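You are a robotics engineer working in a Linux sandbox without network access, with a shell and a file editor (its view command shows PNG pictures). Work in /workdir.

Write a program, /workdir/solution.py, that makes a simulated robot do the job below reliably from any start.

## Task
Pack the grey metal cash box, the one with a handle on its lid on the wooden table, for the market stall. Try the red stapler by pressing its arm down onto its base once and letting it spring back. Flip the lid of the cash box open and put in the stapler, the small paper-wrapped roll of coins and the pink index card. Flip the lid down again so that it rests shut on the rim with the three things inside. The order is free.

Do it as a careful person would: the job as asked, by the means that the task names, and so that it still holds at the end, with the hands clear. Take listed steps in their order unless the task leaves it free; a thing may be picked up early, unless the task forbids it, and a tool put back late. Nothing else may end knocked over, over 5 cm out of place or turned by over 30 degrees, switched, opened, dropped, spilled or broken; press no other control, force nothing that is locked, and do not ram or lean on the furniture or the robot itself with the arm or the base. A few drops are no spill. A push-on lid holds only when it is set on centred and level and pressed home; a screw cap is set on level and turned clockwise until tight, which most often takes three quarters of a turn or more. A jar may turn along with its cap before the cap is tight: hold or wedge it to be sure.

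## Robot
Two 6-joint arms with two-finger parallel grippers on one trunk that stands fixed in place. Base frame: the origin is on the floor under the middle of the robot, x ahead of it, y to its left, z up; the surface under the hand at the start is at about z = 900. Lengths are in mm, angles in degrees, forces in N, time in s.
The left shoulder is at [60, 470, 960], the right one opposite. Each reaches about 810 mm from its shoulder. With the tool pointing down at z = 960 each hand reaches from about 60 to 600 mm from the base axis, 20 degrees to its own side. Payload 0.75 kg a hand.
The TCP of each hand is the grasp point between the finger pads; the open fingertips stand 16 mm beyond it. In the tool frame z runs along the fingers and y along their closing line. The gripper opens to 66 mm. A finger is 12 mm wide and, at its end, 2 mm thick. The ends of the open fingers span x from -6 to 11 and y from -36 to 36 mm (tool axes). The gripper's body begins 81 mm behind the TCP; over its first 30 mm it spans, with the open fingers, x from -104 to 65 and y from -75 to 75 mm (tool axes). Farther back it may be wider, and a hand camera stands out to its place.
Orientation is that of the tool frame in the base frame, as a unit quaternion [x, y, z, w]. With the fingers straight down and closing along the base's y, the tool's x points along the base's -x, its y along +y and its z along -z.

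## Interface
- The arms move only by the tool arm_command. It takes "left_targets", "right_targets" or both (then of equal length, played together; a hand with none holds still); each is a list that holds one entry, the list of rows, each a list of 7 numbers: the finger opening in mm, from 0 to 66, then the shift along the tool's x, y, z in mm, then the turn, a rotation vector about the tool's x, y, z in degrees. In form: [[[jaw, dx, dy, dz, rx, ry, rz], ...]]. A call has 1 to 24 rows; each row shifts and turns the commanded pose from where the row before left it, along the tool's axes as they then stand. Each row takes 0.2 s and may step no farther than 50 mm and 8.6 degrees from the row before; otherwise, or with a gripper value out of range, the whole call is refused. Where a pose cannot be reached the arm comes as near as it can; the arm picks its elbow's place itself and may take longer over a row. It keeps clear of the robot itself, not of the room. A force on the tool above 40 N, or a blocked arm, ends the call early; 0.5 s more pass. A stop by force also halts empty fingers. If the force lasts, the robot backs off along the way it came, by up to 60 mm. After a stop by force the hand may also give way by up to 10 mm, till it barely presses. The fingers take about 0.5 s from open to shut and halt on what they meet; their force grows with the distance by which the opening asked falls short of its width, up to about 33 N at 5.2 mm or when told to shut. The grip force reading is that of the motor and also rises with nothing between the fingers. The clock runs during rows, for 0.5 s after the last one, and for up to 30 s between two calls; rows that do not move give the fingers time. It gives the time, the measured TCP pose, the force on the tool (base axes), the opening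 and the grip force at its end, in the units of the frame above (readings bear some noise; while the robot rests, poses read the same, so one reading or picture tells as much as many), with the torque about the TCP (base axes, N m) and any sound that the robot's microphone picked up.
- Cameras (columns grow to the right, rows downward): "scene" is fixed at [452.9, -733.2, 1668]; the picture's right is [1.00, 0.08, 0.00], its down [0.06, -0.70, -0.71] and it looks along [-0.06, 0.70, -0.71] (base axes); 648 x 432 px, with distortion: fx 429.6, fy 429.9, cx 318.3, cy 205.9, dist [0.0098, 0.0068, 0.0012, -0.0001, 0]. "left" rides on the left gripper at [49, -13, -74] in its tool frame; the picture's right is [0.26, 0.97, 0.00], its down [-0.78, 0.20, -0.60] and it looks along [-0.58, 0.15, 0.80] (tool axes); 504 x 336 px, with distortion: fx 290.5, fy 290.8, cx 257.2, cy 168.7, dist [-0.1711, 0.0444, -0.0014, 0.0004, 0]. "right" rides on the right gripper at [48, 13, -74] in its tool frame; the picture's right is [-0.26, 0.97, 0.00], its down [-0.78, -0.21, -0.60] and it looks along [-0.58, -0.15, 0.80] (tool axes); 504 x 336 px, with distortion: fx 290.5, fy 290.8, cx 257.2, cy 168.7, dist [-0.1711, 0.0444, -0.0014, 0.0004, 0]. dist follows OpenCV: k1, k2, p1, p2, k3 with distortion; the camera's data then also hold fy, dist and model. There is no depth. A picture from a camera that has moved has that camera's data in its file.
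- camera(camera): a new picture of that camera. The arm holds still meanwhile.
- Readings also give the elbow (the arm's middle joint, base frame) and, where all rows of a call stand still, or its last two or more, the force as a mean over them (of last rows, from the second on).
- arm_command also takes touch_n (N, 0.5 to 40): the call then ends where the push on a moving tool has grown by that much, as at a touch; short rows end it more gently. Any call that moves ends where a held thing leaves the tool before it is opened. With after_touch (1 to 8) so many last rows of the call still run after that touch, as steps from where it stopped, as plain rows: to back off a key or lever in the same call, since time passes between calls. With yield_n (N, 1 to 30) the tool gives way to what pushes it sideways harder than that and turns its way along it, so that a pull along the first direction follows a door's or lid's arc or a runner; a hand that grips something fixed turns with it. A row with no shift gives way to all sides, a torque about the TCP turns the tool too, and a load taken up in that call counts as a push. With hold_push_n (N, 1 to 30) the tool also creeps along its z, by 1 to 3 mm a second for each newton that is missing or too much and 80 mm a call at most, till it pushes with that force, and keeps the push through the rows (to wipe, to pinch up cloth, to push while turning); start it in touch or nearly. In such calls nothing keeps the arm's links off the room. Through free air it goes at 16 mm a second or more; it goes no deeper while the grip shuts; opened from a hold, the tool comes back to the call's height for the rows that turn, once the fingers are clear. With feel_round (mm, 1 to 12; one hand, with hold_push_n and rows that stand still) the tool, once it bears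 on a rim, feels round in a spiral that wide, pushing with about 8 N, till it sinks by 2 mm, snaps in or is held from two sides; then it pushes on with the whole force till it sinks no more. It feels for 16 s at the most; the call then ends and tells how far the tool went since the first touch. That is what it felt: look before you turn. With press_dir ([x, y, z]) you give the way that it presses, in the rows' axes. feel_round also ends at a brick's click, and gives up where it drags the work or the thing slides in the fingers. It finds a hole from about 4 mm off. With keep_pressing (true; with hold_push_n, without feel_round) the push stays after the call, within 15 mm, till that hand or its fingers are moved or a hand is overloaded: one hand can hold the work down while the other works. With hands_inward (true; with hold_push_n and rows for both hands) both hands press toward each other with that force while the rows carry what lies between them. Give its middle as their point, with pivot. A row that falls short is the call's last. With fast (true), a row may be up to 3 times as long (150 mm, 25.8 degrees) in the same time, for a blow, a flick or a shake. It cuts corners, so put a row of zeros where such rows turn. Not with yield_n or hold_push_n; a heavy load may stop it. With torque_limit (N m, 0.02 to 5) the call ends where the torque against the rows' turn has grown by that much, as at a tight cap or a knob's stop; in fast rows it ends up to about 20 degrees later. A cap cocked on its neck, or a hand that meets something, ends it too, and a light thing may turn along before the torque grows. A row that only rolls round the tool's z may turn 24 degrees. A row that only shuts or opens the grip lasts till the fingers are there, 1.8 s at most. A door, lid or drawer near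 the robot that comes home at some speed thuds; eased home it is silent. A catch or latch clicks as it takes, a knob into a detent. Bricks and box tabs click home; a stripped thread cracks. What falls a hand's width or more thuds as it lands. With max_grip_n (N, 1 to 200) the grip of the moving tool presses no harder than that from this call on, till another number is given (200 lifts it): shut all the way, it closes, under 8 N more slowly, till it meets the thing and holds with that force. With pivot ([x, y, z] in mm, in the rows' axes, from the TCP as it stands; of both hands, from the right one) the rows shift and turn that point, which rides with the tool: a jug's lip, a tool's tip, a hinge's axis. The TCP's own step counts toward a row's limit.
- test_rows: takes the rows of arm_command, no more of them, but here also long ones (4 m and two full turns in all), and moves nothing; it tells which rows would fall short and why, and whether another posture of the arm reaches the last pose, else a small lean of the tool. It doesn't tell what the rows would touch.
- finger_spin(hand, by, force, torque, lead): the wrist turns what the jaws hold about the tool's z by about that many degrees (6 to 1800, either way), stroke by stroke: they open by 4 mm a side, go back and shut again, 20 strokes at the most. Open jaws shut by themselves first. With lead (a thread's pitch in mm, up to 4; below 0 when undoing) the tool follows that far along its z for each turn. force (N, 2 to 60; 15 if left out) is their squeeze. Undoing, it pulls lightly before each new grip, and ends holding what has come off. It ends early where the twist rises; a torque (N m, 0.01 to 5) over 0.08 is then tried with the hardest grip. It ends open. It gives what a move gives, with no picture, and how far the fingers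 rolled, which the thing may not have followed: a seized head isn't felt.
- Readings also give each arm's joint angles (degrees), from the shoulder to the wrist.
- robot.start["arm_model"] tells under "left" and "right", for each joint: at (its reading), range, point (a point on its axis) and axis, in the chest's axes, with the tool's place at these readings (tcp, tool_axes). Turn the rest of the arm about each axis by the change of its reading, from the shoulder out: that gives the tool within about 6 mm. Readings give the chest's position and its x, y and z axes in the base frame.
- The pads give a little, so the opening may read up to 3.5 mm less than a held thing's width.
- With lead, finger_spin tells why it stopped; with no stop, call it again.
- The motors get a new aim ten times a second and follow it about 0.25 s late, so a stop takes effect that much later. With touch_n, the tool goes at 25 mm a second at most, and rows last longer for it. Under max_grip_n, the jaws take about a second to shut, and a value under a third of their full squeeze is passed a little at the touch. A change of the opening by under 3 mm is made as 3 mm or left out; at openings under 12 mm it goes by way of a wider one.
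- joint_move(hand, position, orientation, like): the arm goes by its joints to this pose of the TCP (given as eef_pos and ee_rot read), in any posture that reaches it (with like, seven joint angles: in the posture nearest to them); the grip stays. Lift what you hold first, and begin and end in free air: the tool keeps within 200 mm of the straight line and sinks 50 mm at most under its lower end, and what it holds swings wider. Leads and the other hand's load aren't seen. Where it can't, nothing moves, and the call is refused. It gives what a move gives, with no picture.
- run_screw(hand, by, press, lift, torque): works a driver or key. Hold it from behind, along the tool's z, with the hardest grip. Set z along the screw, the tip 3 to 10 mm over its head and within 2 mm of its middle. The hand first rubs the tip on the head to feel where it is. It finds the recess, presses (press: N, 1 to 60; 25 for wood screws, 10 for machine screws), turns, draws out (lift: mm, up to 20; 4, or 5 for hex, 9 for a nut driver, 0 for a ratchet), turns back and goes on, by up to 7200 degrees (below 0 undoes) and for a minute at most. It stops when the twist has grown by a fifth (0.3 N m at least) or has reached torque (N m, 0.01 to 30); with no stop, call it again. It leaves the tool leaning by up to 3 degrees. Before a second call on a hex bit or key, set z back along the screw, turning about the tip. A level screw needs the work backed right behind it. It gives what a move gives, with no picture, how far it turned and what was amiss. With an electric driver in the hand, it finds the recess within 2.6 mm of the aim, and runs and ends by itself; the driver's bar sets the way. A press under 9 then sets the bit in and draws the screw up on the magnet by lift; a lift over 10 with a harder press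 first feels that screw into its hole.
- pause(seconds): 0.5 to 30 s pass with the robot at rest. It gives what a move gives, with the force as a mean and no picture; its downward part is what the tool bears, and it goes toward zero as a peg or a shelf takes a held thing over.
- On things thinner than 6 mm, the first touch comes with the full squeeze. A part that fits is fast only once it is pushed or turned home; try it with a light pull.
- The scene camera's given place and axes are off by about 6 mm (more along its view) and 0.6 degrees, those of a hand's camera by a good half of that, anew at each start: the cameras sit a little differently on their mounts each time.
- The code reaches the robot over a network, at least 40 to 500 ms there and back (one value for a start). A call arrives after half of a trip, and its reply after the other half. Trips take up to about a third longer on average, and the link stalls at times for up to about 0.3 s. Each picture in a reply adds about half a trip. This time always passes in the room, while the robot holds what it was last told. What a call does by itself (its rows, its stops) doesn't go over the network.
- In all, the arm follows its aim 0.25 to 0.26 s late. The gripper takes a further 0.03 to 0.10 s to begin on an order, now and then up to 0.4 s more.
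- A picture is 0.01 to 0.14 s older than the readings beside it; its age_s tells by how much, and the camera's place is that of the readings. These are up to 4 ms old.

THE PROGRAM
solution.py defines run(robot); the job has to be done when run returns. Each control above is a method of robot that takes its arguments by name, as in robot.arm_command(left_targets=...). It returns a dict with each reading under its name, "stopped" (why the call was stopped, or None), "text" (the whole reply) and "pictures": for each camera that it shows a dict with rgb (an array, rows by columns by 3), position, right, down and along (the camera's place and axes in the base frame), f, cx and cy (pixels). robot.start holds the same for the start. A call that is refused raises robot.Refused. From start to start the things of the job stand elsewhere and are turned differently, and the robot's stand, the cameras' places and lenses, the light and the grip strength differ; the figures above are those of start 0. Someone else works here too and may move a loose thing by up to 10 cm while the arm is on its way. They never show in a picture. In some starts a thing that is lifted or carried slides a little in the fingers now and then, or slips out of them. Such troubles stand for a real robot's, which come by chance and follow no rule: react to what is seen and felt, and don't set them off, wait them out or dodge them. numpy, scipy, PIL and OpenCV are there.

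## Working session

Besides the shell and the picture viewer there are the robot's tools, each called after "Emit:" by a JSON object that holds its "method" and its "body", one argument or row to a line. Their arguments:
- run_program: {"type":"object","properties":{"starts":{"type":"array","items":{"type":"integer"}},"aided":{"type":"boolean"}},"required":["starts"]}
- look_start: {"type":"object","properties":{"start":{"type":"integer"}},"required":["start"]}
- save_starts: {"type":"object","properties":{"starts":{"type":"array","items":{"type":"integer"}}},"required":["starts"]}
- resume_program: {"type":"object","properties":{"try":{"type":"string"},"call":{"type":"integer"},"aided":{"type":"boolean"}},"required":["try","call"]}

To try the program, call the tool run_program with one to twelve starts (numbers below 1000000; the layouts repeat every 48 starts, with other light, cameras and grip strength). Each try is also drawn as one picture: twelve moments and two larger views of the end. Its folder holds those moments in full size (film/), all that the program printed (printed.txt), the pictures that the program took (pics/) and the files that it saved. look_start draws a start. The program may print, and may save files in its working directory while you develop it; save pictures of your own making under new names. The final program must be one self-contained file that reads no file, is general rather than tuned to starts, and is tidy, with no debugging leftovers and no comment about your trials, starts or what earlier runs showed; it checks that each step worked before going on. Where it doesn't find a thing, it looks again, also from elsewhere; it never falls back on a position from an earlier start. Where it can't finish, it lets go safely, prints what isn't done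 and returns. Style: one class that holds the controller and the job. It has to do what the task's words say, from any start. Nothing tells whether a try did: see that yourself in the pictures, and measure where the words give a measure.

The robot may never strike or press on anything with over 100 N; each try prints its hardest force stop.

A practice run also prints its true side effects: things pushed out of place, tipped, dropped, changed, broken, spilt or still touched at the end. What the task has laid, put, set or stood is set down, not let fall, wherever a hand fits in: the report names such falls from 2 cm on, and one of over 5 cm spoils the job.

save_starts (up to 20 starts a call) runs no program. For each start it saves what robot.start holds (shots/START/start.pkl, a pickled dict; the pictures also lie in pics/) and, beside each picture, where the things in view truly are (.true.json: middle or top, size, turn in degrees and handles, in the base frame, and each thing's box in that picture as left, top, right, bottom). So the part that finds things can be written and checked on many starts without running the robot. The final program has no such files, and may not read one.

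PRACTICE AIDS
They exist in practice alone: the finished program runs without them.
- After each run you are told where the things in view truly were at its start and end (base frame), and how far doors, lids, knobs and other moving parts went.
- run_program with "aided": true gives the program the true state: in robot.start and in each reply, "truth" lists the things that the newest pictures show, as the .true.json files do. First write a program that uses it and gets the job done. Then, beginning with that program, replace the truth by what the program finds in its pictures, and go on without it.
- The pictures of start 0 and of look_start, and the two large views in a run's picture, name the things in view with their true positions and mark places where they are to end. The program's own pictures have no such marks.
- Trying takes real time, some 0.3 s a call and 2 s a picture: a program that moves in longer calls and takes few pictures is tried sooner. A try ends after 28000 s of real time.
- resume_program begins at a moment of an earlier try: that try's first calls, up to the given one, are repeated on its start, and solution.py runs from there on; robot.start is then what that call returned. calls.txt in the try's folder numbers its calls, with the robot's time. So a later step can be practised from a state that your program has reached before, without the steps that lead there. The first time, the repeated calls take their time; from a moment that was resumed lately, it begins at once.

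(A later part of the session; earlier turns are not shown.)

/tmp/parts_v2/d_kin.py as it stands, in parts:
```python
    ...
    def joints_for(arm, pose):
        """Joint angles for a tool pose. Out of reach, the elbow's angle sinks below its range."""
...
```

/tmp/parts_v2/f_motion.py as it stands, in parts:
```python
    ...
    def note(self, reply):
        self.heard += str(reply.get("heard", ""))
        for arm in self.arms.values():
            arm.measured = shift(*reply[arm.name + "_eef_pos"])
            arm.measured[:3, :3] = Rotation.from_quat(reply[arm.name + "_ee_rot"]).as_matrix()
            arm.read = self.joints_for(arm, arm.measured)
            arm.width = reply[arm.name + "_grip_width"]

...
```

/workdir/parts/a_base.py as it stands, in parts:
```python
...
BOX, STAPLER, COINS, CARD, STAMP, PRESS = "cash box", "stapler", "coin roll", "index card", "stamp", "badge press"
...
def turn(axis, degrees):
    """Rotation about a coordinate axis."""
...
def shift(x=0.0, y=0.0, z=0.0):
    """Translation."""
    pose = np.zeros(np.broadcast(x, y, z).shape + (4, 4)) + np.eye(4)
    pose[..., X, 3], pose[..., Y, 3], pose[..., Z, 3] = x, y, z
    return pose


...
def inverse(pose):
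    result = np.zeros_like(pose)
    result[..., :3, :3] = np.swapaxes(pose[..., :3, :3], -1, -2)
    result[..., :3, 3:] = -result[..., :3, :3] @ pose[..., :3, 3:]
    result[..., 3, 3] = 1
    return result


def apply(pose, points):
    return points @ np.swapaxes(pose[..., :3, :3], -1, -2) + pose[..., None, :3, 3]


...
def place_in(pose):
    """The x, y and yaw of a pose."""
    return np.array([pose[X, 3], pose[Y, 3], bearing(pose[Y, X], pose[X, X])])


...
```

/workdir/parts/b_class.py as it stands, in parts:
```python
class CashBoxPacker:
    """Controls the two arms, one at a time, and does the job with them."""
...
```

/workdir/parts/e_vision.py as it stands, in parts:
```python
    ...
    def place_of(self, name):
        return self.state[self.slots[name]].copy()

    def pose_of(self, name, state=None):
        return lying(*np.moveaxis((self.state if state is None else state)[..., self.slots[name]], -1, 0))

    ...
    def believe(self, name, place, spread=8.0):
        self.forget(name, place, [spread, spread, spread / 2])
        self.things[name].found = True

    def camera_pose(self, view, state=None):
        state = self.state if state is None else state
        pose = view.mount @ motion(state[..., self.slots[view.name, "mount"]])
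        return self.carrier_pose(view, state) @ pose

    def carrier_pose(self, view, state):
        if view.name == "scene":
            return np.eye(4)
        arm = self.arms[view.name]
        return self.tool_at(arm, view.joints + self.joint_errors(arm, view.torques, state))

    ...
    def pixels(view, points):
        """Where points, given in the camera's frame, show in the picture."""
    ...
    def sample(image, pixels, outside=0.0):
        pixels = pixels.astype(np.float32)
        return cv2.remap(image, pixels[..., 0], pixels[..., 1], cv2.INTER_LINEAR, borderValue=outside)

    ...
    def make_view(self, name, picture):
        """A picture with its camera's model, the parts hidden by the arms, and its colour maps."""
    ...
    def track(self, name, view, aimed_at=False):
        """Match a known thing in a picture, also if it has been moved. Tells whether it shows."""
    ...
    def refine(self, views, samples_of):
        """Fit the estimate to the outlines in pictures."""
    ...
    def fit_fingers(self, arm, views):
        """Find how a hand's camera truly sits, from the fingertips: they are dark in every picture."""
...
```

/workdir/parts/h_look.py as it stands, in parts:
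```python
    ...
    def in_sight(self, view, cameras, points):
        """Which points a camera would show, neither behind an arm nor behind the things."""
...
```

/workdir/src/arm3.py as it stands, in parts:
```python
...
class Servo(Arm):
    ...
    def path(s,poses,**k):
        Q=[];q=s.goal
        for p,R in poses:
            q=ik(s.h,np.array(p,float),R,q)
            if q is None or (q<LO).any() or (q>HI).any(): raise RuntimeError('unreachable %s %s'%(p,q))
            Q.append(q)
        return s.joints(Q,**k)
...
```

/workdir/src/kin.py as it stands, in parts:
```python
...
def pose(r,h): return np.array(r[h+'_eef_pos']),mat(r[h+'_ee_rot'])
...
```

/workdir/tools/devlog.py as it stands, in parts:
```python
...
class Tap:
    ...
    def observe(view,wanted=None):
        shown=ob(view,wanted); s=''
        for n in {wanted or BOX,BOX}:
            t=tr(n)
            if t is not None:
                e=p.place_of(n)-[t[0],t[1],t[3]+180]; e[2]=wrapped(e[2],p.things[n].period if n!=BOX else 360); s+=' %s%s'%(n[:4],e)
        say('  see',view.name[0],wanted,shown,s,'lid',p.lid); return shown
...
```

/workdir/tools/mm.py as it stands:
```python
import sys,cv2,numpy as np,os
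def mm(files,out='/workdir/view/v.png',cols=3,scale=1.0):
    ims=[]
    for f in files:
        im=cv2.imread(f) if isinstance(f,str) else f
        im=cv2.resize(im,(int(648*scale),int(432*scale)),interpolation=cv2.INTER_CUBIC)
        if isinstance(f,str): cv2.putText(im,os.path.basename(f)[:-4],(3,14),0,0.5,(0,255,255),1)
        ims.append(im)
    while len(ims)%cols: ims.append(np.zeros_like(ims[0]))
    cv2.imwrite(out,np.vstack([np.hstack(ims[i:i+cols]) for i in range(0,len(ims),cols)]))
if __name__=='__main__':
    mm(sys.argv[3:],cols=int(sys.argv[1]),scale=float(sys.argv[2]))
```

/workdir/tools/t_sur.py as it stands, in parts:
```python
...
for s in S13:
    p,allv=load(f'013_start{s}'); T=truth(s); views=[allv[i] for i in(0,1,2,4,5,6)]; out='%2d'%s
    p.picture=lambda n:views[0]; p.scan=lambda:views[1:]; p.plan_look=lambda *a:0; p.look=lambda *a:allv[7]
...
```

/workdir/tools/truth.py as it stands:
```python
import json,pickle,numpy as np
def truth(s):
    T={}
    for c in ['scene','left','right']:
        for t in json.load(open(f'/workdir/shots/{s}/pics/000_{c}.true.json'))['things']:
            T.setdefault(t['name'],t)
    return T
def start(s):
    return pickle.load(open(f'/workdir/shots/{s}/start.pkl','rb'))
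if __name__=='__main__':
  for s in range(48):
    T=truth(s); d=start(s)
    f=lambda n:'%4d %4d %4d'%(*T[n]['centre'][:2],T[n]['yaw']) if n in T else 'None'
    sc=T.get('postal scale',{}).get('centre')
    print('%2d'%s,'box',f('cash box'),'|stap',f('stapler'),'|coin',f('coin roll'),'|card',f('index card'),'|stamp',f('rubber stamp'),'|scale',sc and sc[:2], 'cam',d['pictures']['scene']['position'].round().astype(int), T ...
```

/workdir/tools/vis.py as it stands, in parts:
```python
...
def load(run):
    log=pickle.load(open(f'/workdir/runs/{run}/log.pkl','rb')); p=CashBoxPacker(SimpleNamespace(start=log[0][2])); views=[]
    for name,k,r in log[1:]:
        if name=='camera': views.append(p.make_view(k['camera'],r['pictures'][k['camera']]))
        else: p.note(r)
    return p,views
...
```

View /workdir/view/v.png

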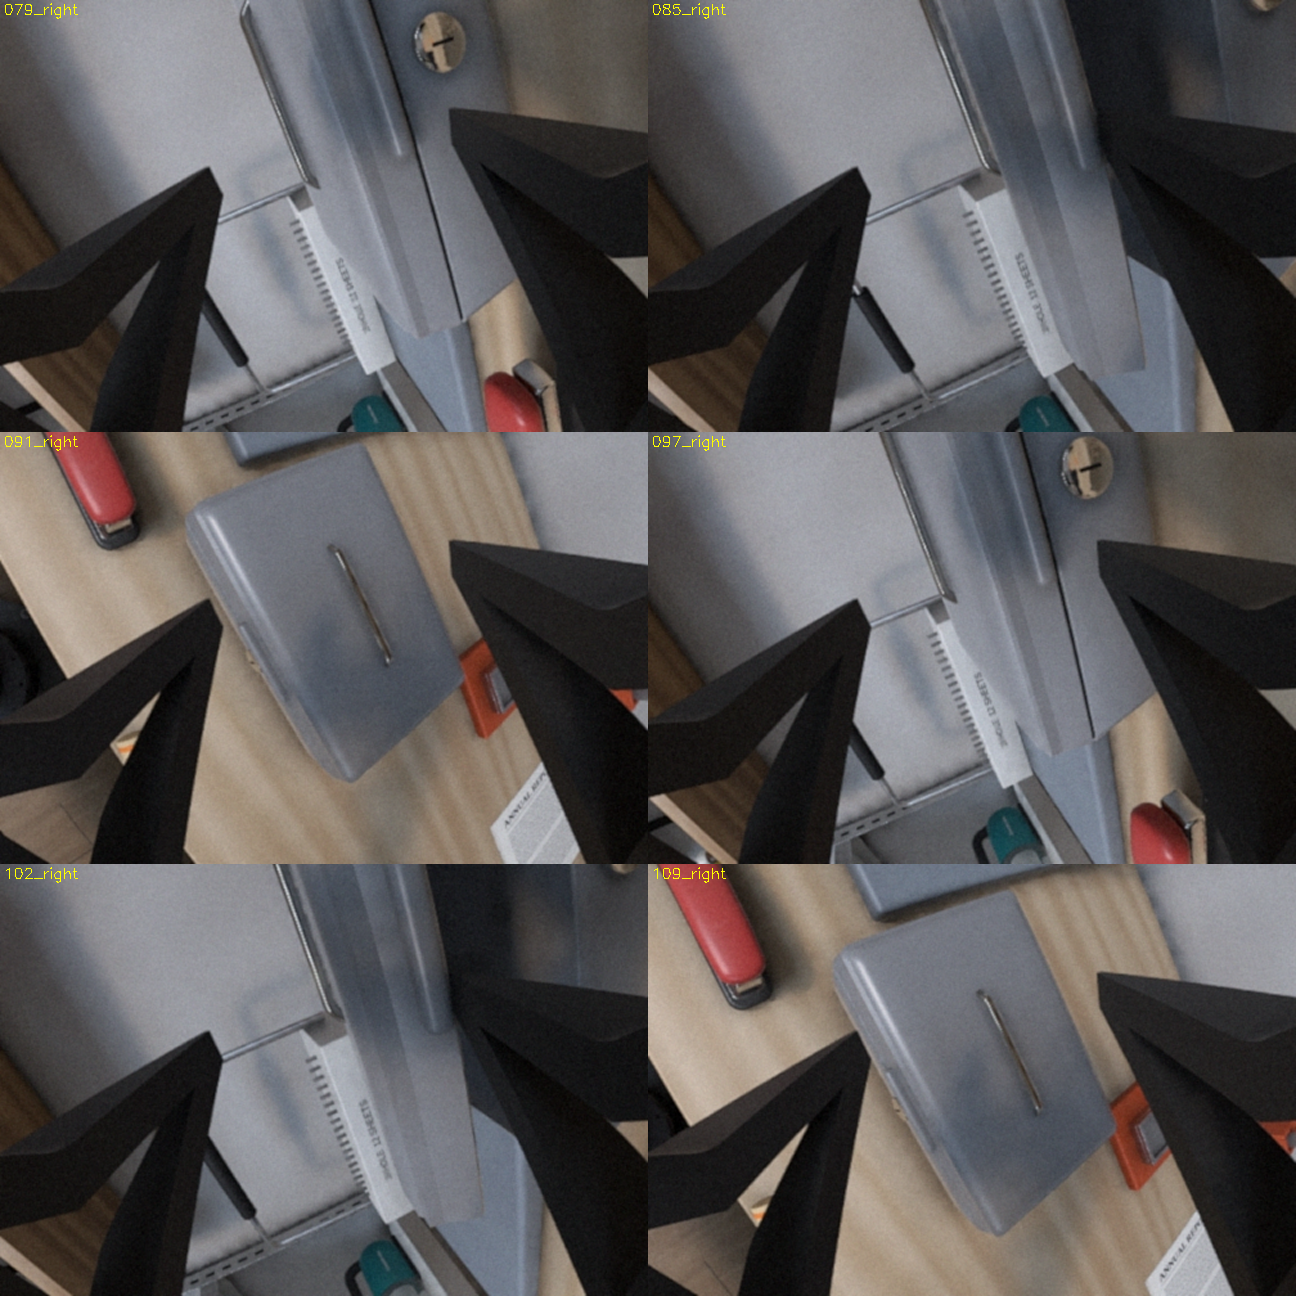

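```bash
cd /workdir; sed -n 12,135p runs/036_start43/trace.txt | grep -v set_jaw | cut -c1-170
```

```text
13 travel r [ 365 -213 1217] e [ 0 -1  1] F [-10  -5  -7] el96 w 66.0   
14   edge 282.7, card inside 66.9 true 65.0
15 travel r [ 330 -181 1093] e [ 0  1 -1] F [ 1 -1  6] el105 w 66.0   
16   see r cash box True  cash[-5.9 -4.  -0.3] lid 0.0
17 travel r [ 332 -178 1087] e [-1  1 -1] F [ 0 -1  5] el105 w 66.0   
18   see r cash box True  cash[-5.5 -3.7 -0.2] lid 0.0
18 >> try_stapler t=33
19 travel r [ 301 -468 1158] e [1 2 0] F [ 2  2 -7] el90 w 66.0   
20 travel l [ 333  102 1034] e [ 0  1 -1] F [-11  15  -7] el67 w 66.0   
21   see l stapler True  cash[-5.2 -2.9  0. ] stap[-6.  -2.6  0.5] lid 0.0
22 travel l [ 360   12 1006] e [0 0 0] F [-12  18  -5] el63 w 66.0   
23   see l stapler False  cash[-5.6 -2.4 -0.2] stap[-5.4 -1.9  0.6] lid 0.0
23 << SETBACK try_stapler the stapler does not show where it was
23 >> recover t=45
24 glide l [ 355   21 1044] e [-1 -2  0] F [ 0  1 -8] el59 w 66.0   
24 >> inspect t=48
25 travel l [ 300  471 1157] e [0 0 0] F [11  0  9] el90 w 66.0   
26 travel r [ 422 -225 1167] e [1 0 2] F [-3 -2  2] el88 w 66.0   
27   see r cash box True  cash[-5.9 -0.3 -0.2] lid 0.0
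27 >> try_stapler t=58
28 travel r [ 300 -471 1159] e [-1 -1  1] F [12  2  8] el90 w 66.0   
29 travel l [ 331  101 1035] e [1 0 0] F [-11  15  -7] el67 w 66.0   
30   see l stapler True  cash[-5.2 -1.1  0.1] stap[-5.8 -1.9  0.5] lid 0.0
31 travel l [ 360   13 1006] e [0 0 0] F [-12  18  -5] el62 w 66.0   
32   see l stapler False  cash[-5.6 -1.6 -0.1] stap[-5.5 -1.6  0.8] lid 0.0
32 << SETBACK try_stapler the stapler does not show where it was
32 >> recover t=70
33 glide l [ 355   23 1044] e [-1  0  0] F [-1 -1 -9] el58 w 66.0   
33 >> inspect t=73
34 travel l [ 300  471 1158] e [0 0 0] F [12 -1  8] el90 w 66.0   
35 travel r [ 415 -240 1186] e [-1  1  0] F [-7 -4 -4] el85 w 66.0   
36   see r cash box True  cash[-6.1 -0.4 -0.3] lid 0.0
36 >> try_stapler t=83
37 travel r [ 300 -470 1160] e [0 0 2] F [11  0  8] el90 w 66.0   
38 travel l [ 333  103 1035] e [ 0 -1  0] F [-11  16  -7] el67 w 66.0   
39   see l stapler True  cash[-5.6 -0.9 -0.1] stap[-6.  -1.6  0.5] lid 0.0
40 travel l [ 359   10 1006] e [-1 -2 -1] F [-12  18  -6] el62 w 66.0   
44   see l stapler False  cash[-5.6 -1.6 -0.1] stap[-5.5 -1.6  0.8] lid 0.0
44 << SETBACK try_stapler the stapler does not show where it was
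44 >> recover t=99
45 glide l [ 357   22 1048] e [ 0 -1  2] F [ 0  0 -8] el59 w 66.0   
45 >> inspect t=101
46 travel l [ 299  470 1159] e [-1 -1  1] F [11 -1  9] el90 w 66.0   
47 travel r [ 423 -233 1174] e [ 1  1 -1] F [-9 -3 -4] el86 w 66.0   
48   see r cash box True  cash[-5.4 -0.6 -0.4] lid 0.0
48 >> try_stapler t=111
49 travel r [ 299 -472 1158] e [-1 -2  0] F [11  1  7] el90 w 66.0   
50 travel l [ 331  104 1036] e [0 1 0] F [-10  17  -6] el67 w 66.0   
51   see l stapler True  cash[-5.1 -1.1  0. ] stap[-5.6 -1.6  0.5] lid 0.0
52 travel l [ 361   12 1006] e [ 1 -1  0] F [-9 15 -4] el61 w 66.0   
53   see l stapler False  cash[-5.4 -1.4 -0.2] stap[-5.4 -1.3  0.8] lid 0.0
53 << SETBACK try_stapler the stapler does not show where it was
53 >> recover t=123
54 glide l [ 359   22 1045] e [2 0 0] F [-2  0 -8] el57 w 66.0   
54 >> inspect t=125
55 travel l [ 301  472 1159] e [1 1 1] F [10 -1  8] el90 w 66.0   
56 travel r [ 426 -242 1176] e [ 0  0 -1] F [-9 -3 -4] el86 w 66.0   
57   see r cash box True  cash[-5.  -0.6 -0.4] lid 0.0
57 >> try_stapler t=136
58 travel r [ 299 -471 1157] e [-2 -1 -1] F [8 1 4] el91 w 66.0   
59 travel l [ 335  103 1034] e [ 1 -1  0] F [-10  16  -6] el67 w 66.0   
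60   see l stapler True  cash[-4.8 -1.  -0.1] stap[-5.4 -1.5  0.5] lid 0.0
61 travel l [ 361   12 1005] e [ 0  0 -1] F [-11  18  -5] el62 w 66.0   
62   see l stapler False  cash[-5.1 -1.2 -0.1] stap[-4.9 -0.9  0.7] lid 0.0
62 << SETBACK try_stapler the stapler does not show where it was
62 >> recover t=148
63 glide l [ 358   22 1045] e [ 2 -1  2] F [-1  1 -9] el58 w 66.0   
63 >> inspect t=151
64 travel l [ 299  470 1155] e [-1 -1 -2] F [13 -1 10] el91 w 66.0   
65 travel r [ 423 -234 1172] e [ 0 -1  0] F [-10  -4  -4] el87 w 66.0   
66   see r cash box True  cash[-5.3 -0.6 -0.5] lid 0.0
66 >> try_stapler t=160
67 travel r [ 302 -470 1158] e [1 0 0] F [12  2  8] el90 w 66.0   
68 travel l [ 332  103 1037] e [1 0 0] F [-11  16  -8] el67 w 66.0   
69   see l stapler True  cash[-5.  -1.2 -0. ] stap[-5.5 -1.4  0.5] lid 0.0
70 travel l [ 360   12 1007] e [ 0 -1  1] F [-9 15 -3] el62 w 66.0   
71   see l stapler False  cash[-5.2 -1.4 -0.2] stap[-5.2 -1.2  1. ] lid 0.0
71 << SETBACK try_stapler the stapler does not show where it was
71 >> recover t=173
72 glide l [ 358   23 1045] e [3 1 0] F [-1 -1 -8] el58 w 66.0   
72 >> inspect t=175
73 travel l [ 300  472 1158] e [0 1 1] F [11 -1  9] el90 w 66.0   
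74 travel r [ 421 -236 1180] e [0 1 1] F [-11  -4  -6] el86 w 66.0   
75   see r cash box True  cash[-5.3 -0.6 -0.5] lid 0.0
75 >> try_stapler t=185
76 travel r [ 300 -471 1158] e [0 0 0] F [11  0  5] el90 w 66.0   
77 travel l [ 333  103 1037] e [ 1 -1  0] F [-12  15  -6] el67 w 66.0   
78   see l stapler True  cash[-5.2 -1.1 -0.1] stap[-5.5 -0.9  0.4] lid 0.0
79 travel l [ 360   13 1006] e [ 0 -1  0] F [-11  18  -6] el62 w 66.0   
80   see l stapler False  cash[-5.2 -1.3 -0.2] stap[-4.9 -0.8  0.8] lid 0.0
80 << SETBACK try_stapler the stapler does not show where it was
80 >> recover t=197
81 glide l [ 353   20 1043] e [-3 -2 -1] F [ 0  0 -9] el58 w 66.0   
81 >> inspect t=200
82 travel l [ 299  471 1155] e [-1  0 -2] F [11  0  9] el91 w 66.0   
83 travel r [ 417 -230 1174] e [0 0 0] F [-12  -6  -8] el87 w 66.0   
84   see r cash box True  cash[-6.2 -0.5 -0.6] lid 0.0
84 >> try_stapler t=210
85 travel r [ 299 -470 1157] e [-1  0 -1] F [12  2  8] el91 w 66.0   
86 travel l [ 330  105 1034] e [-1 -2  0] F [-11  16  -7] el67 w 66.0   
```

```bash
cd /workdir; grep -n -E ">>|SETBACK|flick|lid[0-9-]" runs/036_start43/trace.txt | grep -v -E "recover|inspect|try_stapler|see " | cut -c1-190 | head -70; ls runs/036_start43/pics | head -40 | grep png | tr '\n' ' '
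```

```text
1:2 >> survey t=2
2:3 set_jaw l [ 300  471 1158] e [0 0 0] F [0 0 5] el91 w 66.0  cash[527,-130,926,-94,0] stap[358,64,916,100,0] coin[328,-144,912,-51,0] inde[355,237,901,-39,0] stam[350,-377,939,90,0] lid-0
180:114 >> pack index card t=288
181:114 >> open_lid t=288
189:124 flick r [ 453  -95 1030] e [0 0 0] F [-5  5  5] el84 w 66.0  cash[535,-129,927,-95,0] lid14.0  
190:126 glide r [ 613 -116 1143] e [-1  2 -3] F [-16 -12  -4] el66 w 66.0  cash[537,-129,927,-96,0] lid105.0  
196:129 << SETBACK open_lid the lid did not stay open
197:129 << SETBACK pack the lid did not stay open
205:132 >> pack index card t=331
206:132 >> open_lid t=331
214:143 flick r [ 474  -97 1034] e [0 0 0] F [-1  3  6] el85 w 66.0  cash[541,-127,927,-97,0]  
216:145 << SETBACK open_lid the lid did not come up
217:145 << SETBACK pack the lid did not come up
225:149 >> pack index card t=381
226:149 >> open_lid t=381
234:158 flick r [ 477 -100 1036] e [0 0 0] F [-1  3  5] el83 w 66.0  cash[544,-127,927,-98,0]  
236:160 << SETBACK open_lid the lid did not come up
237:160 << SETBACK pack the lid did not come up
245:163 >> pack index card t=415
246:163 >> open_lid t=415
254:173 flick r [ 483  -96 1034] e [0 0 0] F [0 3 5] el82 w 66.0  cash[546,-127,927,-98,0]  
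256:175 << SETBACK open_lid the lid did not come up
257:175 << SETBACK pack the lid did not come up
265:178 >> pack index card t=459
266:178 >> open_lid t=459
274:192 flick r [ 484  -95 1036] e [0 0 0] F [0 2 5] el81 w 66.0  cash[550,-127,927,-98,0]  
276:194 << SETBACK open_lid the lid did not come up
277:194 << SETBACK pack the lid did not come up
285:198 >> pack index card t=511
286:198 >> open_lid t=511
294:207 flick r [ 493  -95 1039] e [0 0 0] F [0 3 6] el79 w 66.0  cash[554,-127,927,-99,0]  
296:209 << SETBACK open_lid the lid did not come up
297:209 << SETBACK pack the lid did not come up
305:212 >> pack index card t=548
306:212 >> open_lid t=548
314:225 flick r [ 499  -93 1039] e [0 0 0] F [0 2 6] el77 w 66.0  cash[558,-127,927,-100,0]  
316:227 << SETBACK open_lid the lid did not come up
317:227 << SETBACK pack the lid did not come up
325:231 >> pack index card t=600
326:231 >> open_lid t=600
334:243 flick r [ 505  -93 1036] e [0 0 0] F [0 2 6] el76 w 66.0  cash[563,-126,927,-101,0]  
336:245 << SETBACK open_lid the lid did not come up
337:245 << SETBACK pack the lid did not come up
345:249 >> pack index card t=643
346:249 >> open_lid t=643
354:261 flick r [ 508  -91 1034] e [0 0 0] F [1 2 5] el74 w 66.0  cash[567,-126,927,-102,0]  
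356:263 << SETBACK open_lid the lid did not come up
357:263 << SETBACK pack the lid did not come up
365:266 >> pack index card t=682
366:266 >> open_lid t=682
374:278 flick r [ 505 -135 1040] e [0 0 0] F [-1  2  6] el90 w 66.0  cash[575,-128,927,-101,0]  
376:280 << SETBACK open_lid the lid did not come up
377:280 << SETBACK pack the lid did not come up
385:283 >> pack coin roll t=728
386:283 >> open_lid t=728
394:295 flick r [ 515 -129 1037] e [0 0 0] F [0 3 6] el87 w 66.0  cash[583,-133,927,-99,0]  
401:300 << SETBACK open_lid the lid did not stay open
402:300 << SETBACK pack the lid did not stay open
410:303 >> pack coin roll t=782
411:303 >> open_lid t=782
419:313 flick r [ 518 -139 1037] e [0 0 0] F [1 2 5] el88 w 66.0  cash[588,-132,927,-100,0]  
421:315 << SETBACK open_lid the lid did not come up
422:315 << SETBACK pack the lid did not come up
430:319 >> pack coin roll t=830
431:319 >> open_lid t=830
439:327 flick r [ 526 -130 1035] e [0 0 0] F [0 2 5] el86 w 66.0  cash[591,-130,927,-101,0]  
441:329 << SETBACK open_lid the lid did not come up
442:329 << SETBACK pack the lid did not come up
450:332 >> pack coin roll t=871
451:332 >> open_lid t=871
000_left.png 000_right.png 000_scene.png 003_scene.png 005_left.png 008_left.png 012_right.png 015_right.png 017_right.png 020_right.png 022_right.png 026_left.png 029_left.png 034_right.png 039_left.png 041_left.png 047_right.png 051_left.png 058_left.png 063_right.png 
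```

```bash
cd /workdir; sed -n 181,204p runs/036_start43/trace.txt | cut -c1-150; cd runs/036_start43/pics; ls *.png | sed -n 44,58p | tr '\n' ' '; python3 ../../../tools/mm.py 2 0.9 026_left.png 029_left.png $(ls *.png | sed -n 48,53p)
```

```text
114 >> open_lid t=288
114 set_jaw r [ 424 -235 1175] e [0 0 1] F [-12  -5  -6] el86 w 66.0   
115 travel r [ 366  -47 1128] e [ 0  1 -1] F [ -7 -15  -7] el73 w 66.0   
116   see r cash box True  cash[-7.  -3.6 -0.6] lid 0.0
118 travel r [ 394 -100  996] e [-1  0 -1] F [2 0 5] el95 w 66.0   
119   see r None False  cash[-6.3 -3.2 -0.7] lid 0.0
120 glide r [ 420 -100  957] e [-1  1 -2] F [ -7 -13   3] el95 w 66.0   
123 glide r [ 439 -101  958] e [-1  1 -1] F [ -8 -13   2] el93 w 66.0   
124 flick r [ 453  -95 1030] e [0 0 0] F [-5  5  5] el84 w 66.0  cash[535,-129,927,-95,0] lid14.0  
126 glide r [ 613 -116 1143] e [-1  2 -3] F [-16 -12  -4] el66 w 66.0  cash[537,-129,927,-96,0] lid105.0  
127 glide r [ 560 -120 1148] e [ 0  0 -3] F [16 14  0] el79 w 66.0   
127 >> inspect  t=321
127 set_jaw r [ 560 -120 1148] e [ 0  0 -3] F [16 14  0] el79 w 66.0   
128 travel r [ 443 -219 1228] e [-2  2 -2] F [ 5  4 -4] el78 w 66.0   
129   see r cash box True  cash[-6.5 -2.4 -0.7] lid 0.0
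129 << SETBACK open_lid the lid did not stay open
129 << SETBACK pack the lid did not stay open
129 >> recover t=325
129 set_jaw r [ 443 -219 1228] e [-2  2 -2] F [ 5  4 -4] el78 w 66.0   
130 glide r [ 409 -214 1247] e [ 0  1 -1] F [ 2  1 -8] el76 w 66.0   
130 >> inspect t=328
130 set_jaw r [ 409 -214 1247] e [ 0  1 -1] F [ 2  1 -8] el76 w 66.0   
131 travel r [ 422 -203 1220] e [-1  0 -1] F [-2  1  7] el82 w 66.0   
132   see r cash box True  cash[-6.  -2.  -0.6] lid 0.0
158_right.png 163_right.png 166_right.png 170_right.png 173_right.png 180_right.png 185_right.png 188_right.png 192_right.png 196_right.png 201_right.png 204_right.png 209_right.png 213_right.png 217_right.png 
```

View /workdir/view/v.png

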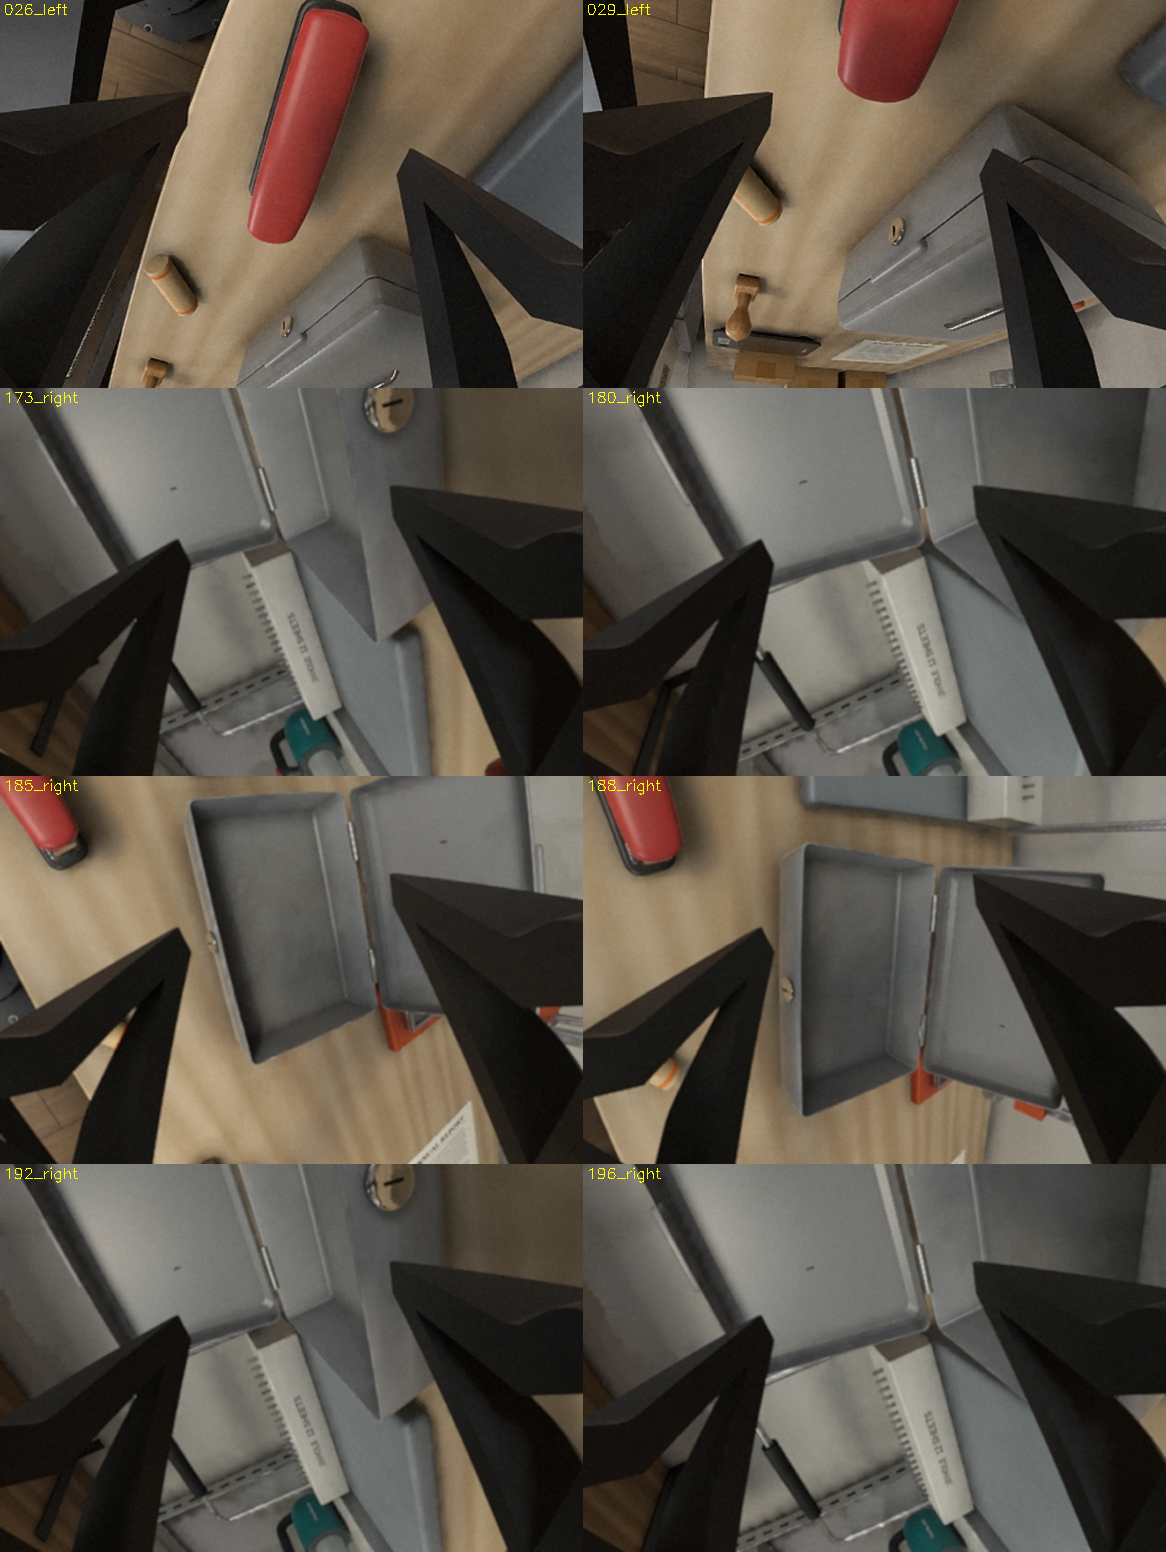

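```bash
cd /workdir; cat runs/036_start11/pics/085_right.json; echo; cat tools/vis.py | head -60; cat tools/plib.py | head -40; ls runs | tr '\n' ' '
```

```text
{"position": [388.2, -162.7, 1048.2], "right": [-0.2714, 0.3237, -0.9064], "down": [-0.396, 0.8208, 0.4117], "along": [0.8772, 0.4706, -0.0947], "f": 290.5, "cx": 257.2, "cy": 168.7, "fy": 290.8, "dist": [-0.1711, 0.0444, -0.0014, 0.0004, 0], "model": "radial", "age_s": 0.046}
import sys,pickle,time,glob; sys.path[:0]=['/workdir/tools']
from truth import *
from mm import mm
exec(''.join(open(f).read() for f in sorted(glob.glob('/workdir/parts/*.py'))))
np.set_printoptions(precision=1,suppress=True,linewidth=220)
NAMES={BOX:'cash box',STAPLER:'stapler',COINS:'coin roll',CARD:'index card',STAMP:'rubber stamp'}
def tp(T,n):
    if n==PRESS: return tp(T,STAMP)*[1,1,0]+[355,70,0]
    t=T[NAMES[n]]; return np.array([*t['centre'][:2],t['yaw']+180.])
def err(p,T,n,per=180): d=p-tp(T,n); d[2]=wrapped(d[2],per); return d
def draw(v,view,mask=False):
    im=view.rgb[...,::-1].copy()
    if mask: im[...,0]+=60*view.hidden
    im=im.clip(0,255).astype(np.uint8)
    for o,c,pts,px,n in v.thing_samples(view)+(v.finger_samples(view) if view.name!='scene' and view.jaw>60 else []):
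        for u in px: cv2.circle(im,tuple(np.round(u*16).astype(int).tolist()),12,(0,255,0),-1,cv2.LINE_AA,4)
    for n in(COINS,STAMP):
        if v.things[n].found:
            for u in v.pixels(view,apply(inverse(v.camera_pose(view))@v.pose_of(n),v.things[n].parts[0])): cv2.circle(im,tuple(np.round(u*16).astype(int).tolist()),12,(255,255,0),-1,cv2.LINE_AA,4)
    return im
def load(run):
    log=pickle.load(open(f'/workdir/runs/{run}/log.pkl','rb')); p=CashBoxPacker(SimpleNamespace(start=log[0][2])); views=[]
    for name,k,r in log[1:]:
        if name=='camera': views.append(p.make_view(k['camera'],r['pictures'][k['camera']]))
        else: p.note(r)
    return p,views
S13=[0,7,39,12,36,38,25,18,44,22,17,35]
def edge_of(s): T=truth(s); return T['rubber stamp']['centre'][0]-60
def fmt(e): return '%5.1f %5.1f %5.1f'%tuple(e)
from vis import *
def packer(s):
    p=CashBoxPacker(SimpleNamespace(start=start(s))); T=truth(s)
    for n in p.things: p.believe(n,tp(T,n))
    p.edge=edge_of(s); p.left_end=p.place_of(CARD)[1]+70
    p.tray_side=p.spots(BOX)[:,1].max()+12
    return p
def show(plans):
    try: plans=plans()
    except Setback as e: return '%-9s'%'  xxx'
    return ' '.join('%4.1f'%q.cost if q.slack>=0 else '  - ' for q in plans)
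def why(p,planner):
    """prints, for each optimisation in a planner, the tight slacks and the nearest blocks"""
    opt=p.optimise
    def o(recipe,bounds,count=500):
        q=opt(recipe,bounds,count); g=p.gaps; notes=[]
        def gaps(arm,joints,jaw,blocks,touch=None,**k):
            J=joints.reshape(-1,6); bad=np.minimum(J-JOINT_LOW,JOINT_HIGH-J)
            if bad.min()<4: i,j=np.unravel_index(bad.argmin(),bad.shape); notes.append('%s joint%d pose%d %.0f'%(arm.name[0],j,i,J[i,j]))
            for b in blocks:
                r=g(arm,joints,jaw,[b],touch,**k).ravel()
                if r.min()<3: notes.append('%s %s pose%d %.0f'%(arm.name[0],b[0],r.argmin(),r.min()))
            notes.append('|')
            return g(arm,joints,jaw,blocks,touch,**k)
        p.gaps=gaps; s,_=recipe(*q.values[:,None]); p.gaps=g
        print('cost %.1f'%q.cost,q.values.round(),np.array([np.min(x) for x in s]),' '.join(notes)); return q
    p.optimise=o
    try: planner()
    except Setback as e: print(e)
    p.optimise=opt
002_start1 005_start10 006_start3 007_start40 007_start6 008_start3 009_start3 010_start3 011_start3 012_start3 013_start0 013_start12 013_start17 013_start18 013_start22 013_start25 013_start35 013_start36 013_start38 013_start39 013_start44 013_start7 014_start13 014_start22 014_start7 014_start8 015_start10 015_start13 015_start16 015_start22 015_start29 015_start34 015_start40 015_start8 016_start13 017_start8 018_start22 019_start16 020_start34 021_start10 022_start10 022_start11 022_start15 022_start24 022_start34 022_start43 023_start15 024_start15 025_start15 026_start16 027_start120 027_start168 027_start216 027_start264 027_start312 027_start360 027_start408 027_start456 027_start504 027_start72 028_start504 029_start19 029_start22 029_start25 029_start9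 030_start22 031_start9 032_start9 033_start504 034_start504 035_start504 036_start11 036_start43 
```

```bash
cd /workdir; cat > tools/rv.py <<'EOF'
"""views from a run folder's pics, with a saved state"""
from vis import *
import json,os
def state(run,n):
    p=CashBoxPacker.__new__(CashBoxPacker); keep,truth=pickle.load(open(f'/workdir/runs/{run}/state_{n}.pkl','rb')); vars(p).update(keep); return p,truth
def pic(run,name):
    d=json.load(open(f'/workdir/runs/{run}/pics/{name}.json')); d['rgb']=cv2.imread(f'/workdir/runs/{run}/pics/{name}.png')[...,::-1].copy(); return d
def view_of(p,run,name,jaw=66):
    d=pic(run,name); h=name[4:]
    if h!='scene':
        arm=p.arms[h]; pose=shift(*d['position']); pose[:3,:3]=Rotation.from_matrix(np.column_stack([d['right'],d['down'],d['along']])).as_matrix()
        arm.measured=pose@inverse(arm.sight.mount); arm.read=p.joints_for(arm,arm.measured); arm.width=jaw
    return p.make_view(h,d)
def dots(im,px,col=(0,255,0)):
    for u in px.reshape(-1,2): cv2.circle(im,tuple(np.round(u*16).astype(int).tolist()),16,col,-1,cv2.LINE_AA,4)
def bgr(view): return view.rgb[...,::-1].clip(0,255).astype(np.uint8).copy()
EOF
cat > /tmp/t1.py <<'EOF'
import sys; sys.path[:0]=['/workdir/tools']
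from rv import *
p,T=state('036_start11',57) if os.path.exists('runs/036_start11/state_57.pkl') else None
ims=[]
for name,box in (('085_right',(547,-167,-86)),('102_right',(558,-165,-88))):
    p.state[p.slots[BOX]]=np.array(box)+[-6,1,180.4]; p.believe(BOX,place_in(p.pose_of(BOX)@shift(y=-6)))
    v=view_of(p,'036_start11',name); im=bgr(v); im[...,0]=np.clip(im[...,0]+60*v.hidden,0,255)
    for heights,c in (((62,68,74),(0,255,0)),((34,40,46),(0,0,255))):
        points = np.array([(x, 82, z) for x in np.arange(-100, 101, 8) for z in heights if abs(x) > 18])
        px=p.pixels(v, apply(inverse(p.camera_pose(v)) @ p.pose_of(BOX), points))[None]; clear=p.sample(v.hidden,px,1)<0.1
        dots(im,px[clear],c); print(np.round(p.sample(v.maps['light'],px)[clear],2))
    ims.append(im)
mm(ims,cols=2)
EOF
python3 /tmp/t1.py
```

```text
[-1.  -0.9 -0.9 -0.8 -0.7 -0.7 -0.7]
[-0.6 -0.7 -0.7 -0.6 -0.6 -0.7 -0.6 -0.6 -0.6 -0.5]
[-0.8 -0.7 -0.7 -0.6 -0.6 -0.6 -0.6]
[-0.7 -0.8 -0.7 -0.6 -0.6 -0.7 -0.6 -0.6 -0.6]
```

View /workdir/view/v.png

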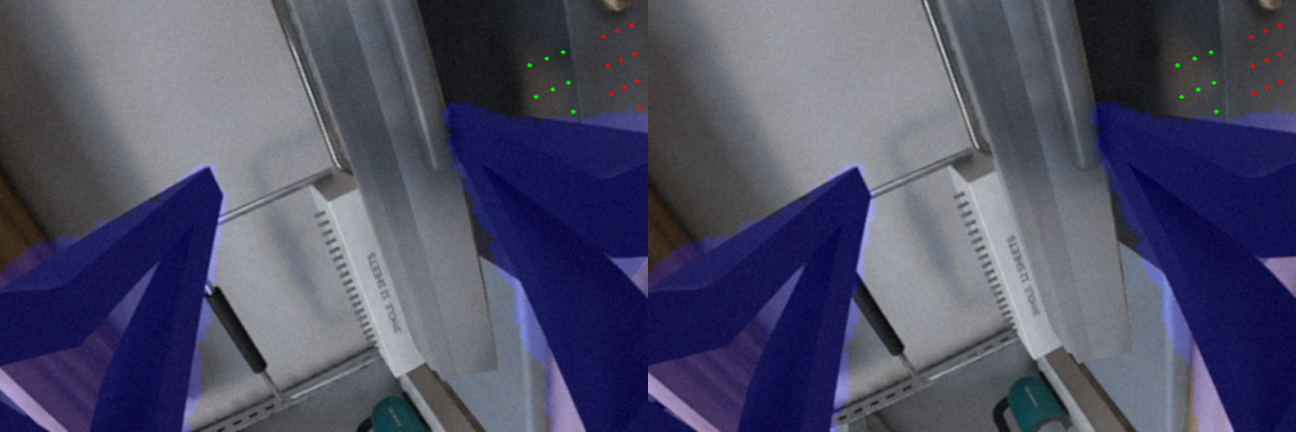

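```bash
cd /workdir; cat > /tmp/t2.py <<'EOF'
import sys; sys.path[:0]=['/workdir/tools']
from rv import *
zs=np.arange(-60,26,5.)
def prof(p,v,yaw):
    arm=p.arms[v.name]; tool=p.carrier_pose(v,p.state)
    t=apply(tool,np.array([(2.8,s*33,16) for s in(1,-1)])); tip=t[t[:,2].argmin()]
    pts=apply(shift(*tip)@turn(Z,yaw),np.array([[(x,12,z) for x in np.arange(-70,71,4.)] for z in zs]))
    px=p.pixels(v,apply(inverse(p.camera_pose(v)),pts)); clear=p.sample(v.hidden,px,1)<0.1; L=p.sample(v.maps['light'],px)
    return tip,' '.join('%3d'%(10*np.median(l[c])) if c.sum()>2 else '  .' for l,c in zip(L,clear))
print(' '*38,' '.join('%3d'%z for z in zs))
for run in ['033_start504','034_start504','035_start504','027_start216','027_start168','027_start120','027_start312']:
    log=pickle.load(open(f'runs/{run}/log.pkl','rb')); p,_=state('036_start11',57); p.state[:36+6]=0; T={}
    s=start(int(run.split('start')[1])%48) if 0 else log[0][2]
    fast=False
    for name,k,r in log:
        T.update({t['name']:t for t in r.get('truth',[])})
        if name=='camera' and fast:
            v=p.make_view(k['camera'],r['pictures'][k['camera']])
            if v.name=='scene': continue
            b=T['cash box']; tip,s=prof(p,v,b['yaw']+180); print(run[:3],run[9:],'lid %5.1f tilt %4.1f tip %3.0f '%(T['cash box lid']['now'],b.get('tilt',0),tip[2]-900),v.name[0],s)
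        elif name!='camera': p.note(r); fast=k.get('fast')
for run,n,names in (('036_start11',57,['085_right','102_right']),('036_start43',114,['152_right','158_right','180_right'])):
    p,T=state(run,n)
    for name in names:
        if not os.path.exists(f'runs/{run}/pics/{name}.png'): continue
        v=view_of(p,run,name); tip,s=prof(p,v,p.place_of(BOX)[2]); print(run,name,'     tip %3.0f'%(tip[2]-900),s)
EOF
python3 /tmp/t2.py; ls runs/036_start43/pics/1[45]*.png
```

```text
                                       -60 -55 -50 -45 -40 -35 -30 -25 -20 -15 -10  -5   0   5  10  15  20  25
034 504 lid  -0.0 tilt  0.0 tip 107  r  -3  -6  -7  -7  -6  -5  -2  -3  -2  -2  -1  -2  -1  -1  -1  -1  -1  -1
034 504 lid   0.0 tilt  9.0 tip  87  r   0   0   0  -1  -2  -4  -5  -6  -4  -3  -2  -4  -4  -4  -5  -3  -2  -2
034 504 lid  -0.0 tilt  0.0 tip 104  r  -5  -5  -3  -3  -5  -6  -5  -5  -4  -2  -2  -2  -1  -1  -1  -1   0   0
034 504 lid  -0.0 tilt  0.0 tip  98  r  -6  -6  -3  -6  -5  -5  -6  -5  -5  -4  -3  -2  -2  -1  -1  -1  -1   0
034 504 lid  -0.0 tilt  0.0 tip 104  r  -3  -4  -5  -6  -7  -6  -5  -3  -3  -2  -2  -2  -2  -1  -1  -1  -1  -1
035 504 lid  14.1 tilt  0.0 tip 104  r  -8  -8  -6  -4  -4  -4  -5  -5 -12 -12 -12 -12 -12 -12  -7  -5  -3  -4
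036_start11 085_right      tip  94  -6  -6  -6  -7  -7  -6  -9  -9  -8 -11 -14 -14 -14  -1  -2  -1   0  -2
036_start11 102_right      tip  94  -5  -6  -6  -7  -6  -6  -7  -7  -6  -8 -14 -14   0   0  -1   0   0  -1
036_start43 152_right      tip  54  -3  -3  -2  -2  -2  -2  -3  -3  -3  -3  -5  -4   1  -1  -1   0  -6   0
036_start43 158_right      tip  90  -4  -4  -3  -3  -3  -3  -7  -7  -7 -10 -11 -12  -6   0   0   0   0  -1
036_start43 180_right      tip  93  -5  -8  -7  -7  -6  -5  -4  -3  -3  -2  -2  -1   0   0   0   0   0   2
runs/036_start43/pics/141_left.png
runs/036_start43/pics/146_right.png
runs/036_start43/pics/148_right.png
runs/036_start43/pics/152_right.png
runs/036_start43/pics/158_right.png
```

```bash
cd /workdir; cat > /tmp/t3.py <<'EOF'
import sys; sys.path[:0]=['/workdir/tools']
from rv import *
import re
patches=[]
def feat(p,v,label):
    xs,ys=np.arange(-124,125,2.),np.arange(-84,85,1.)
    pts=np.stack(np.broadcast_arrays(xs[None,:],ys[:,None],85.),-1)
    px=p.pixels(v,apply(inverse(p.camera_pose(v))@p.pose_of(BOX),pts)); hid=p.sample(v.hidden,px,1)
    im=p.sample(v.rgb,px)[...,::-1].copy(); im[hid>0.1]*=[1,0.3,0.3]
    L=p.sample(v.maps['light'],px)[84-16:84+17]; ok=(hid[84-16:84+17]<0.1).all(0)
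    rid=np.abs(L[6:-6]-(L[:-12]+L[12:])/2).max(0)
    c=ok&(abs(xs)<38); o=ok&(abs(xs)>60)&(abs(xs)<104)
    a=np.median(rid[c]) if c.sum()>4 else np.nan; b=np.median(rid[o]) if o.sum()>4 else np.nan
    g=p.sample(v.maps['cool'],px)[(hid<0.1)&(abs(xs)<104)[None]&(abs(ys)<60)[:,None]].mean()
    im=cv2.resize(im.clip(0,255).astype(np.uint8),(200,136)); cv2.putText(im,label,(2,12),0,0.4,(0,255,255),1); cv2.putText(im,'%.2f %.2f %.2f'%(a,b,g),(2,130),0,0.5,(0,255,0),1); patches.append(im)
for s in S13:
    p,views=load(f'013_start{s}'); T=truth(s)
    for n in (CARD,STAPLER,COINS,BOX): p.believe(n,tp(T,n),2)
    for a in p.arms.values(): p.fit_fingers(a,views)
    for v in views:
        for n in (CARD,STAPLER,COINS,BOX): p.track(n,v)
    p.refine(views,p.thing_samples)
    def vis(v): return p.in_sight(v,p.camera_pose(v),apply(p.pose_of(BOX),np.array([(x,0,92.) for x in range(-100,101,20)]))).mean()
    for v in sorted([v for v in views if v.name!='scene'],key=lambda v:-vis(v))[:2]: feat(p,v,'%d shut'%s)
for run,n,names in (('036_start11',57,['091_right','109_right']),('036_start43',114,['163_right','166_right','170_right','185_right','188_right','201_right','204_right'])):
    p,T=state(run,n)
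    for name in names:
        v=view_of(p,run,name); p.observe(v,BOX); feat(p,v,name)
p,views=load('012_start3'); T=truth(3); log=pickle.load(open('runs/012_start3/log.pkl','rb')); TT={}
for name,k,r in log:
    TT.update({t['name']:t for t in r.get('truth',[])})
    if name=='camera':
        v=views.pop(0); p.believe(BOX,tp(TT,BOX),2); p.lid=105*(TT['cash box lid']['now']>50)
        if v.name!='scene' and p.lid and len(patches)<42: feat(p,v,'012 open')
while len(patches)%7: patches.append(patches[0]*0)
cv2.imwrite('view/v.png',np.vstack([np.hstack(patches[i:i+7]) for i in range(0,len(patches),7)]))
EOF
OMP_NUM_THREADS=1 python3 /tmp/t3.py
```

```text
Traceback (most recent call last):
  File "/tmp/t3.py", line 29, in <module>
    p,views=load('012_start3'); T=truth(3); log=pickle.load(open('runs/012_start3/log.pkl','rb')); TT={}
            ~~~~^^^^^^^^^^^^^^
  File "/workdir/tools/vis.py", line 22, in load
    log=pickle.load(open(f'/workdir/runs/{run}/log.pkl','rb')); p=CashBoxPacker(SimpleNamespace(start=log[0][2])); views=[]
                                                                                                      ~~~~~~^^^
KeyError: 2
```

View /workdir/view/v.png

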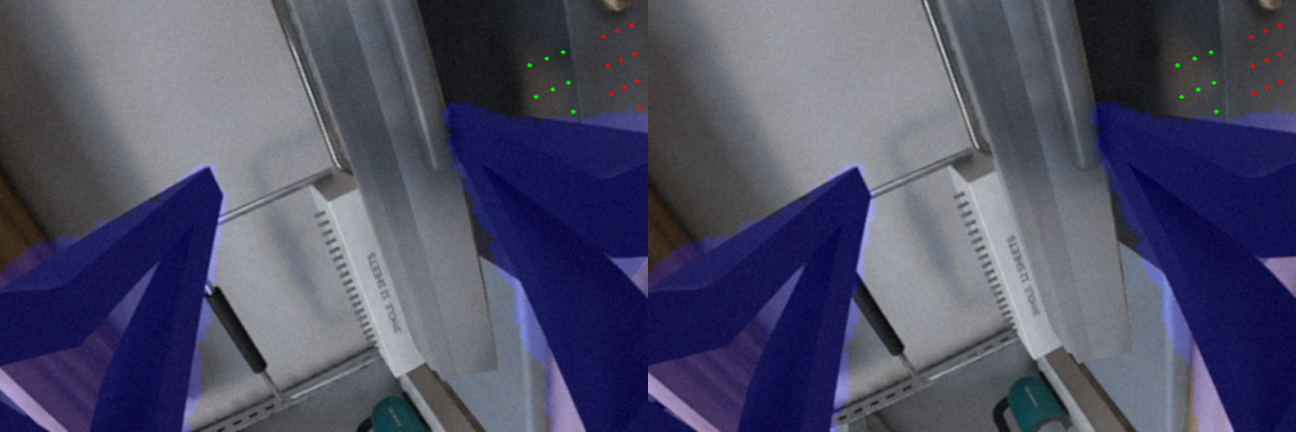

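```bash
cd /workdir; python3 - <<'EOF'
s=open('/tmp/t3.py').read(); i=s.index("p,views=load('012_start3')"); j=s.index("while len(patches)%7")
open('/tmp/t3.py','w').write(s[:i]+s[j:])
EOF
OMP_NUM_THREADS=1 python3 /tmp/t3.py
```

```text
(no output)
```

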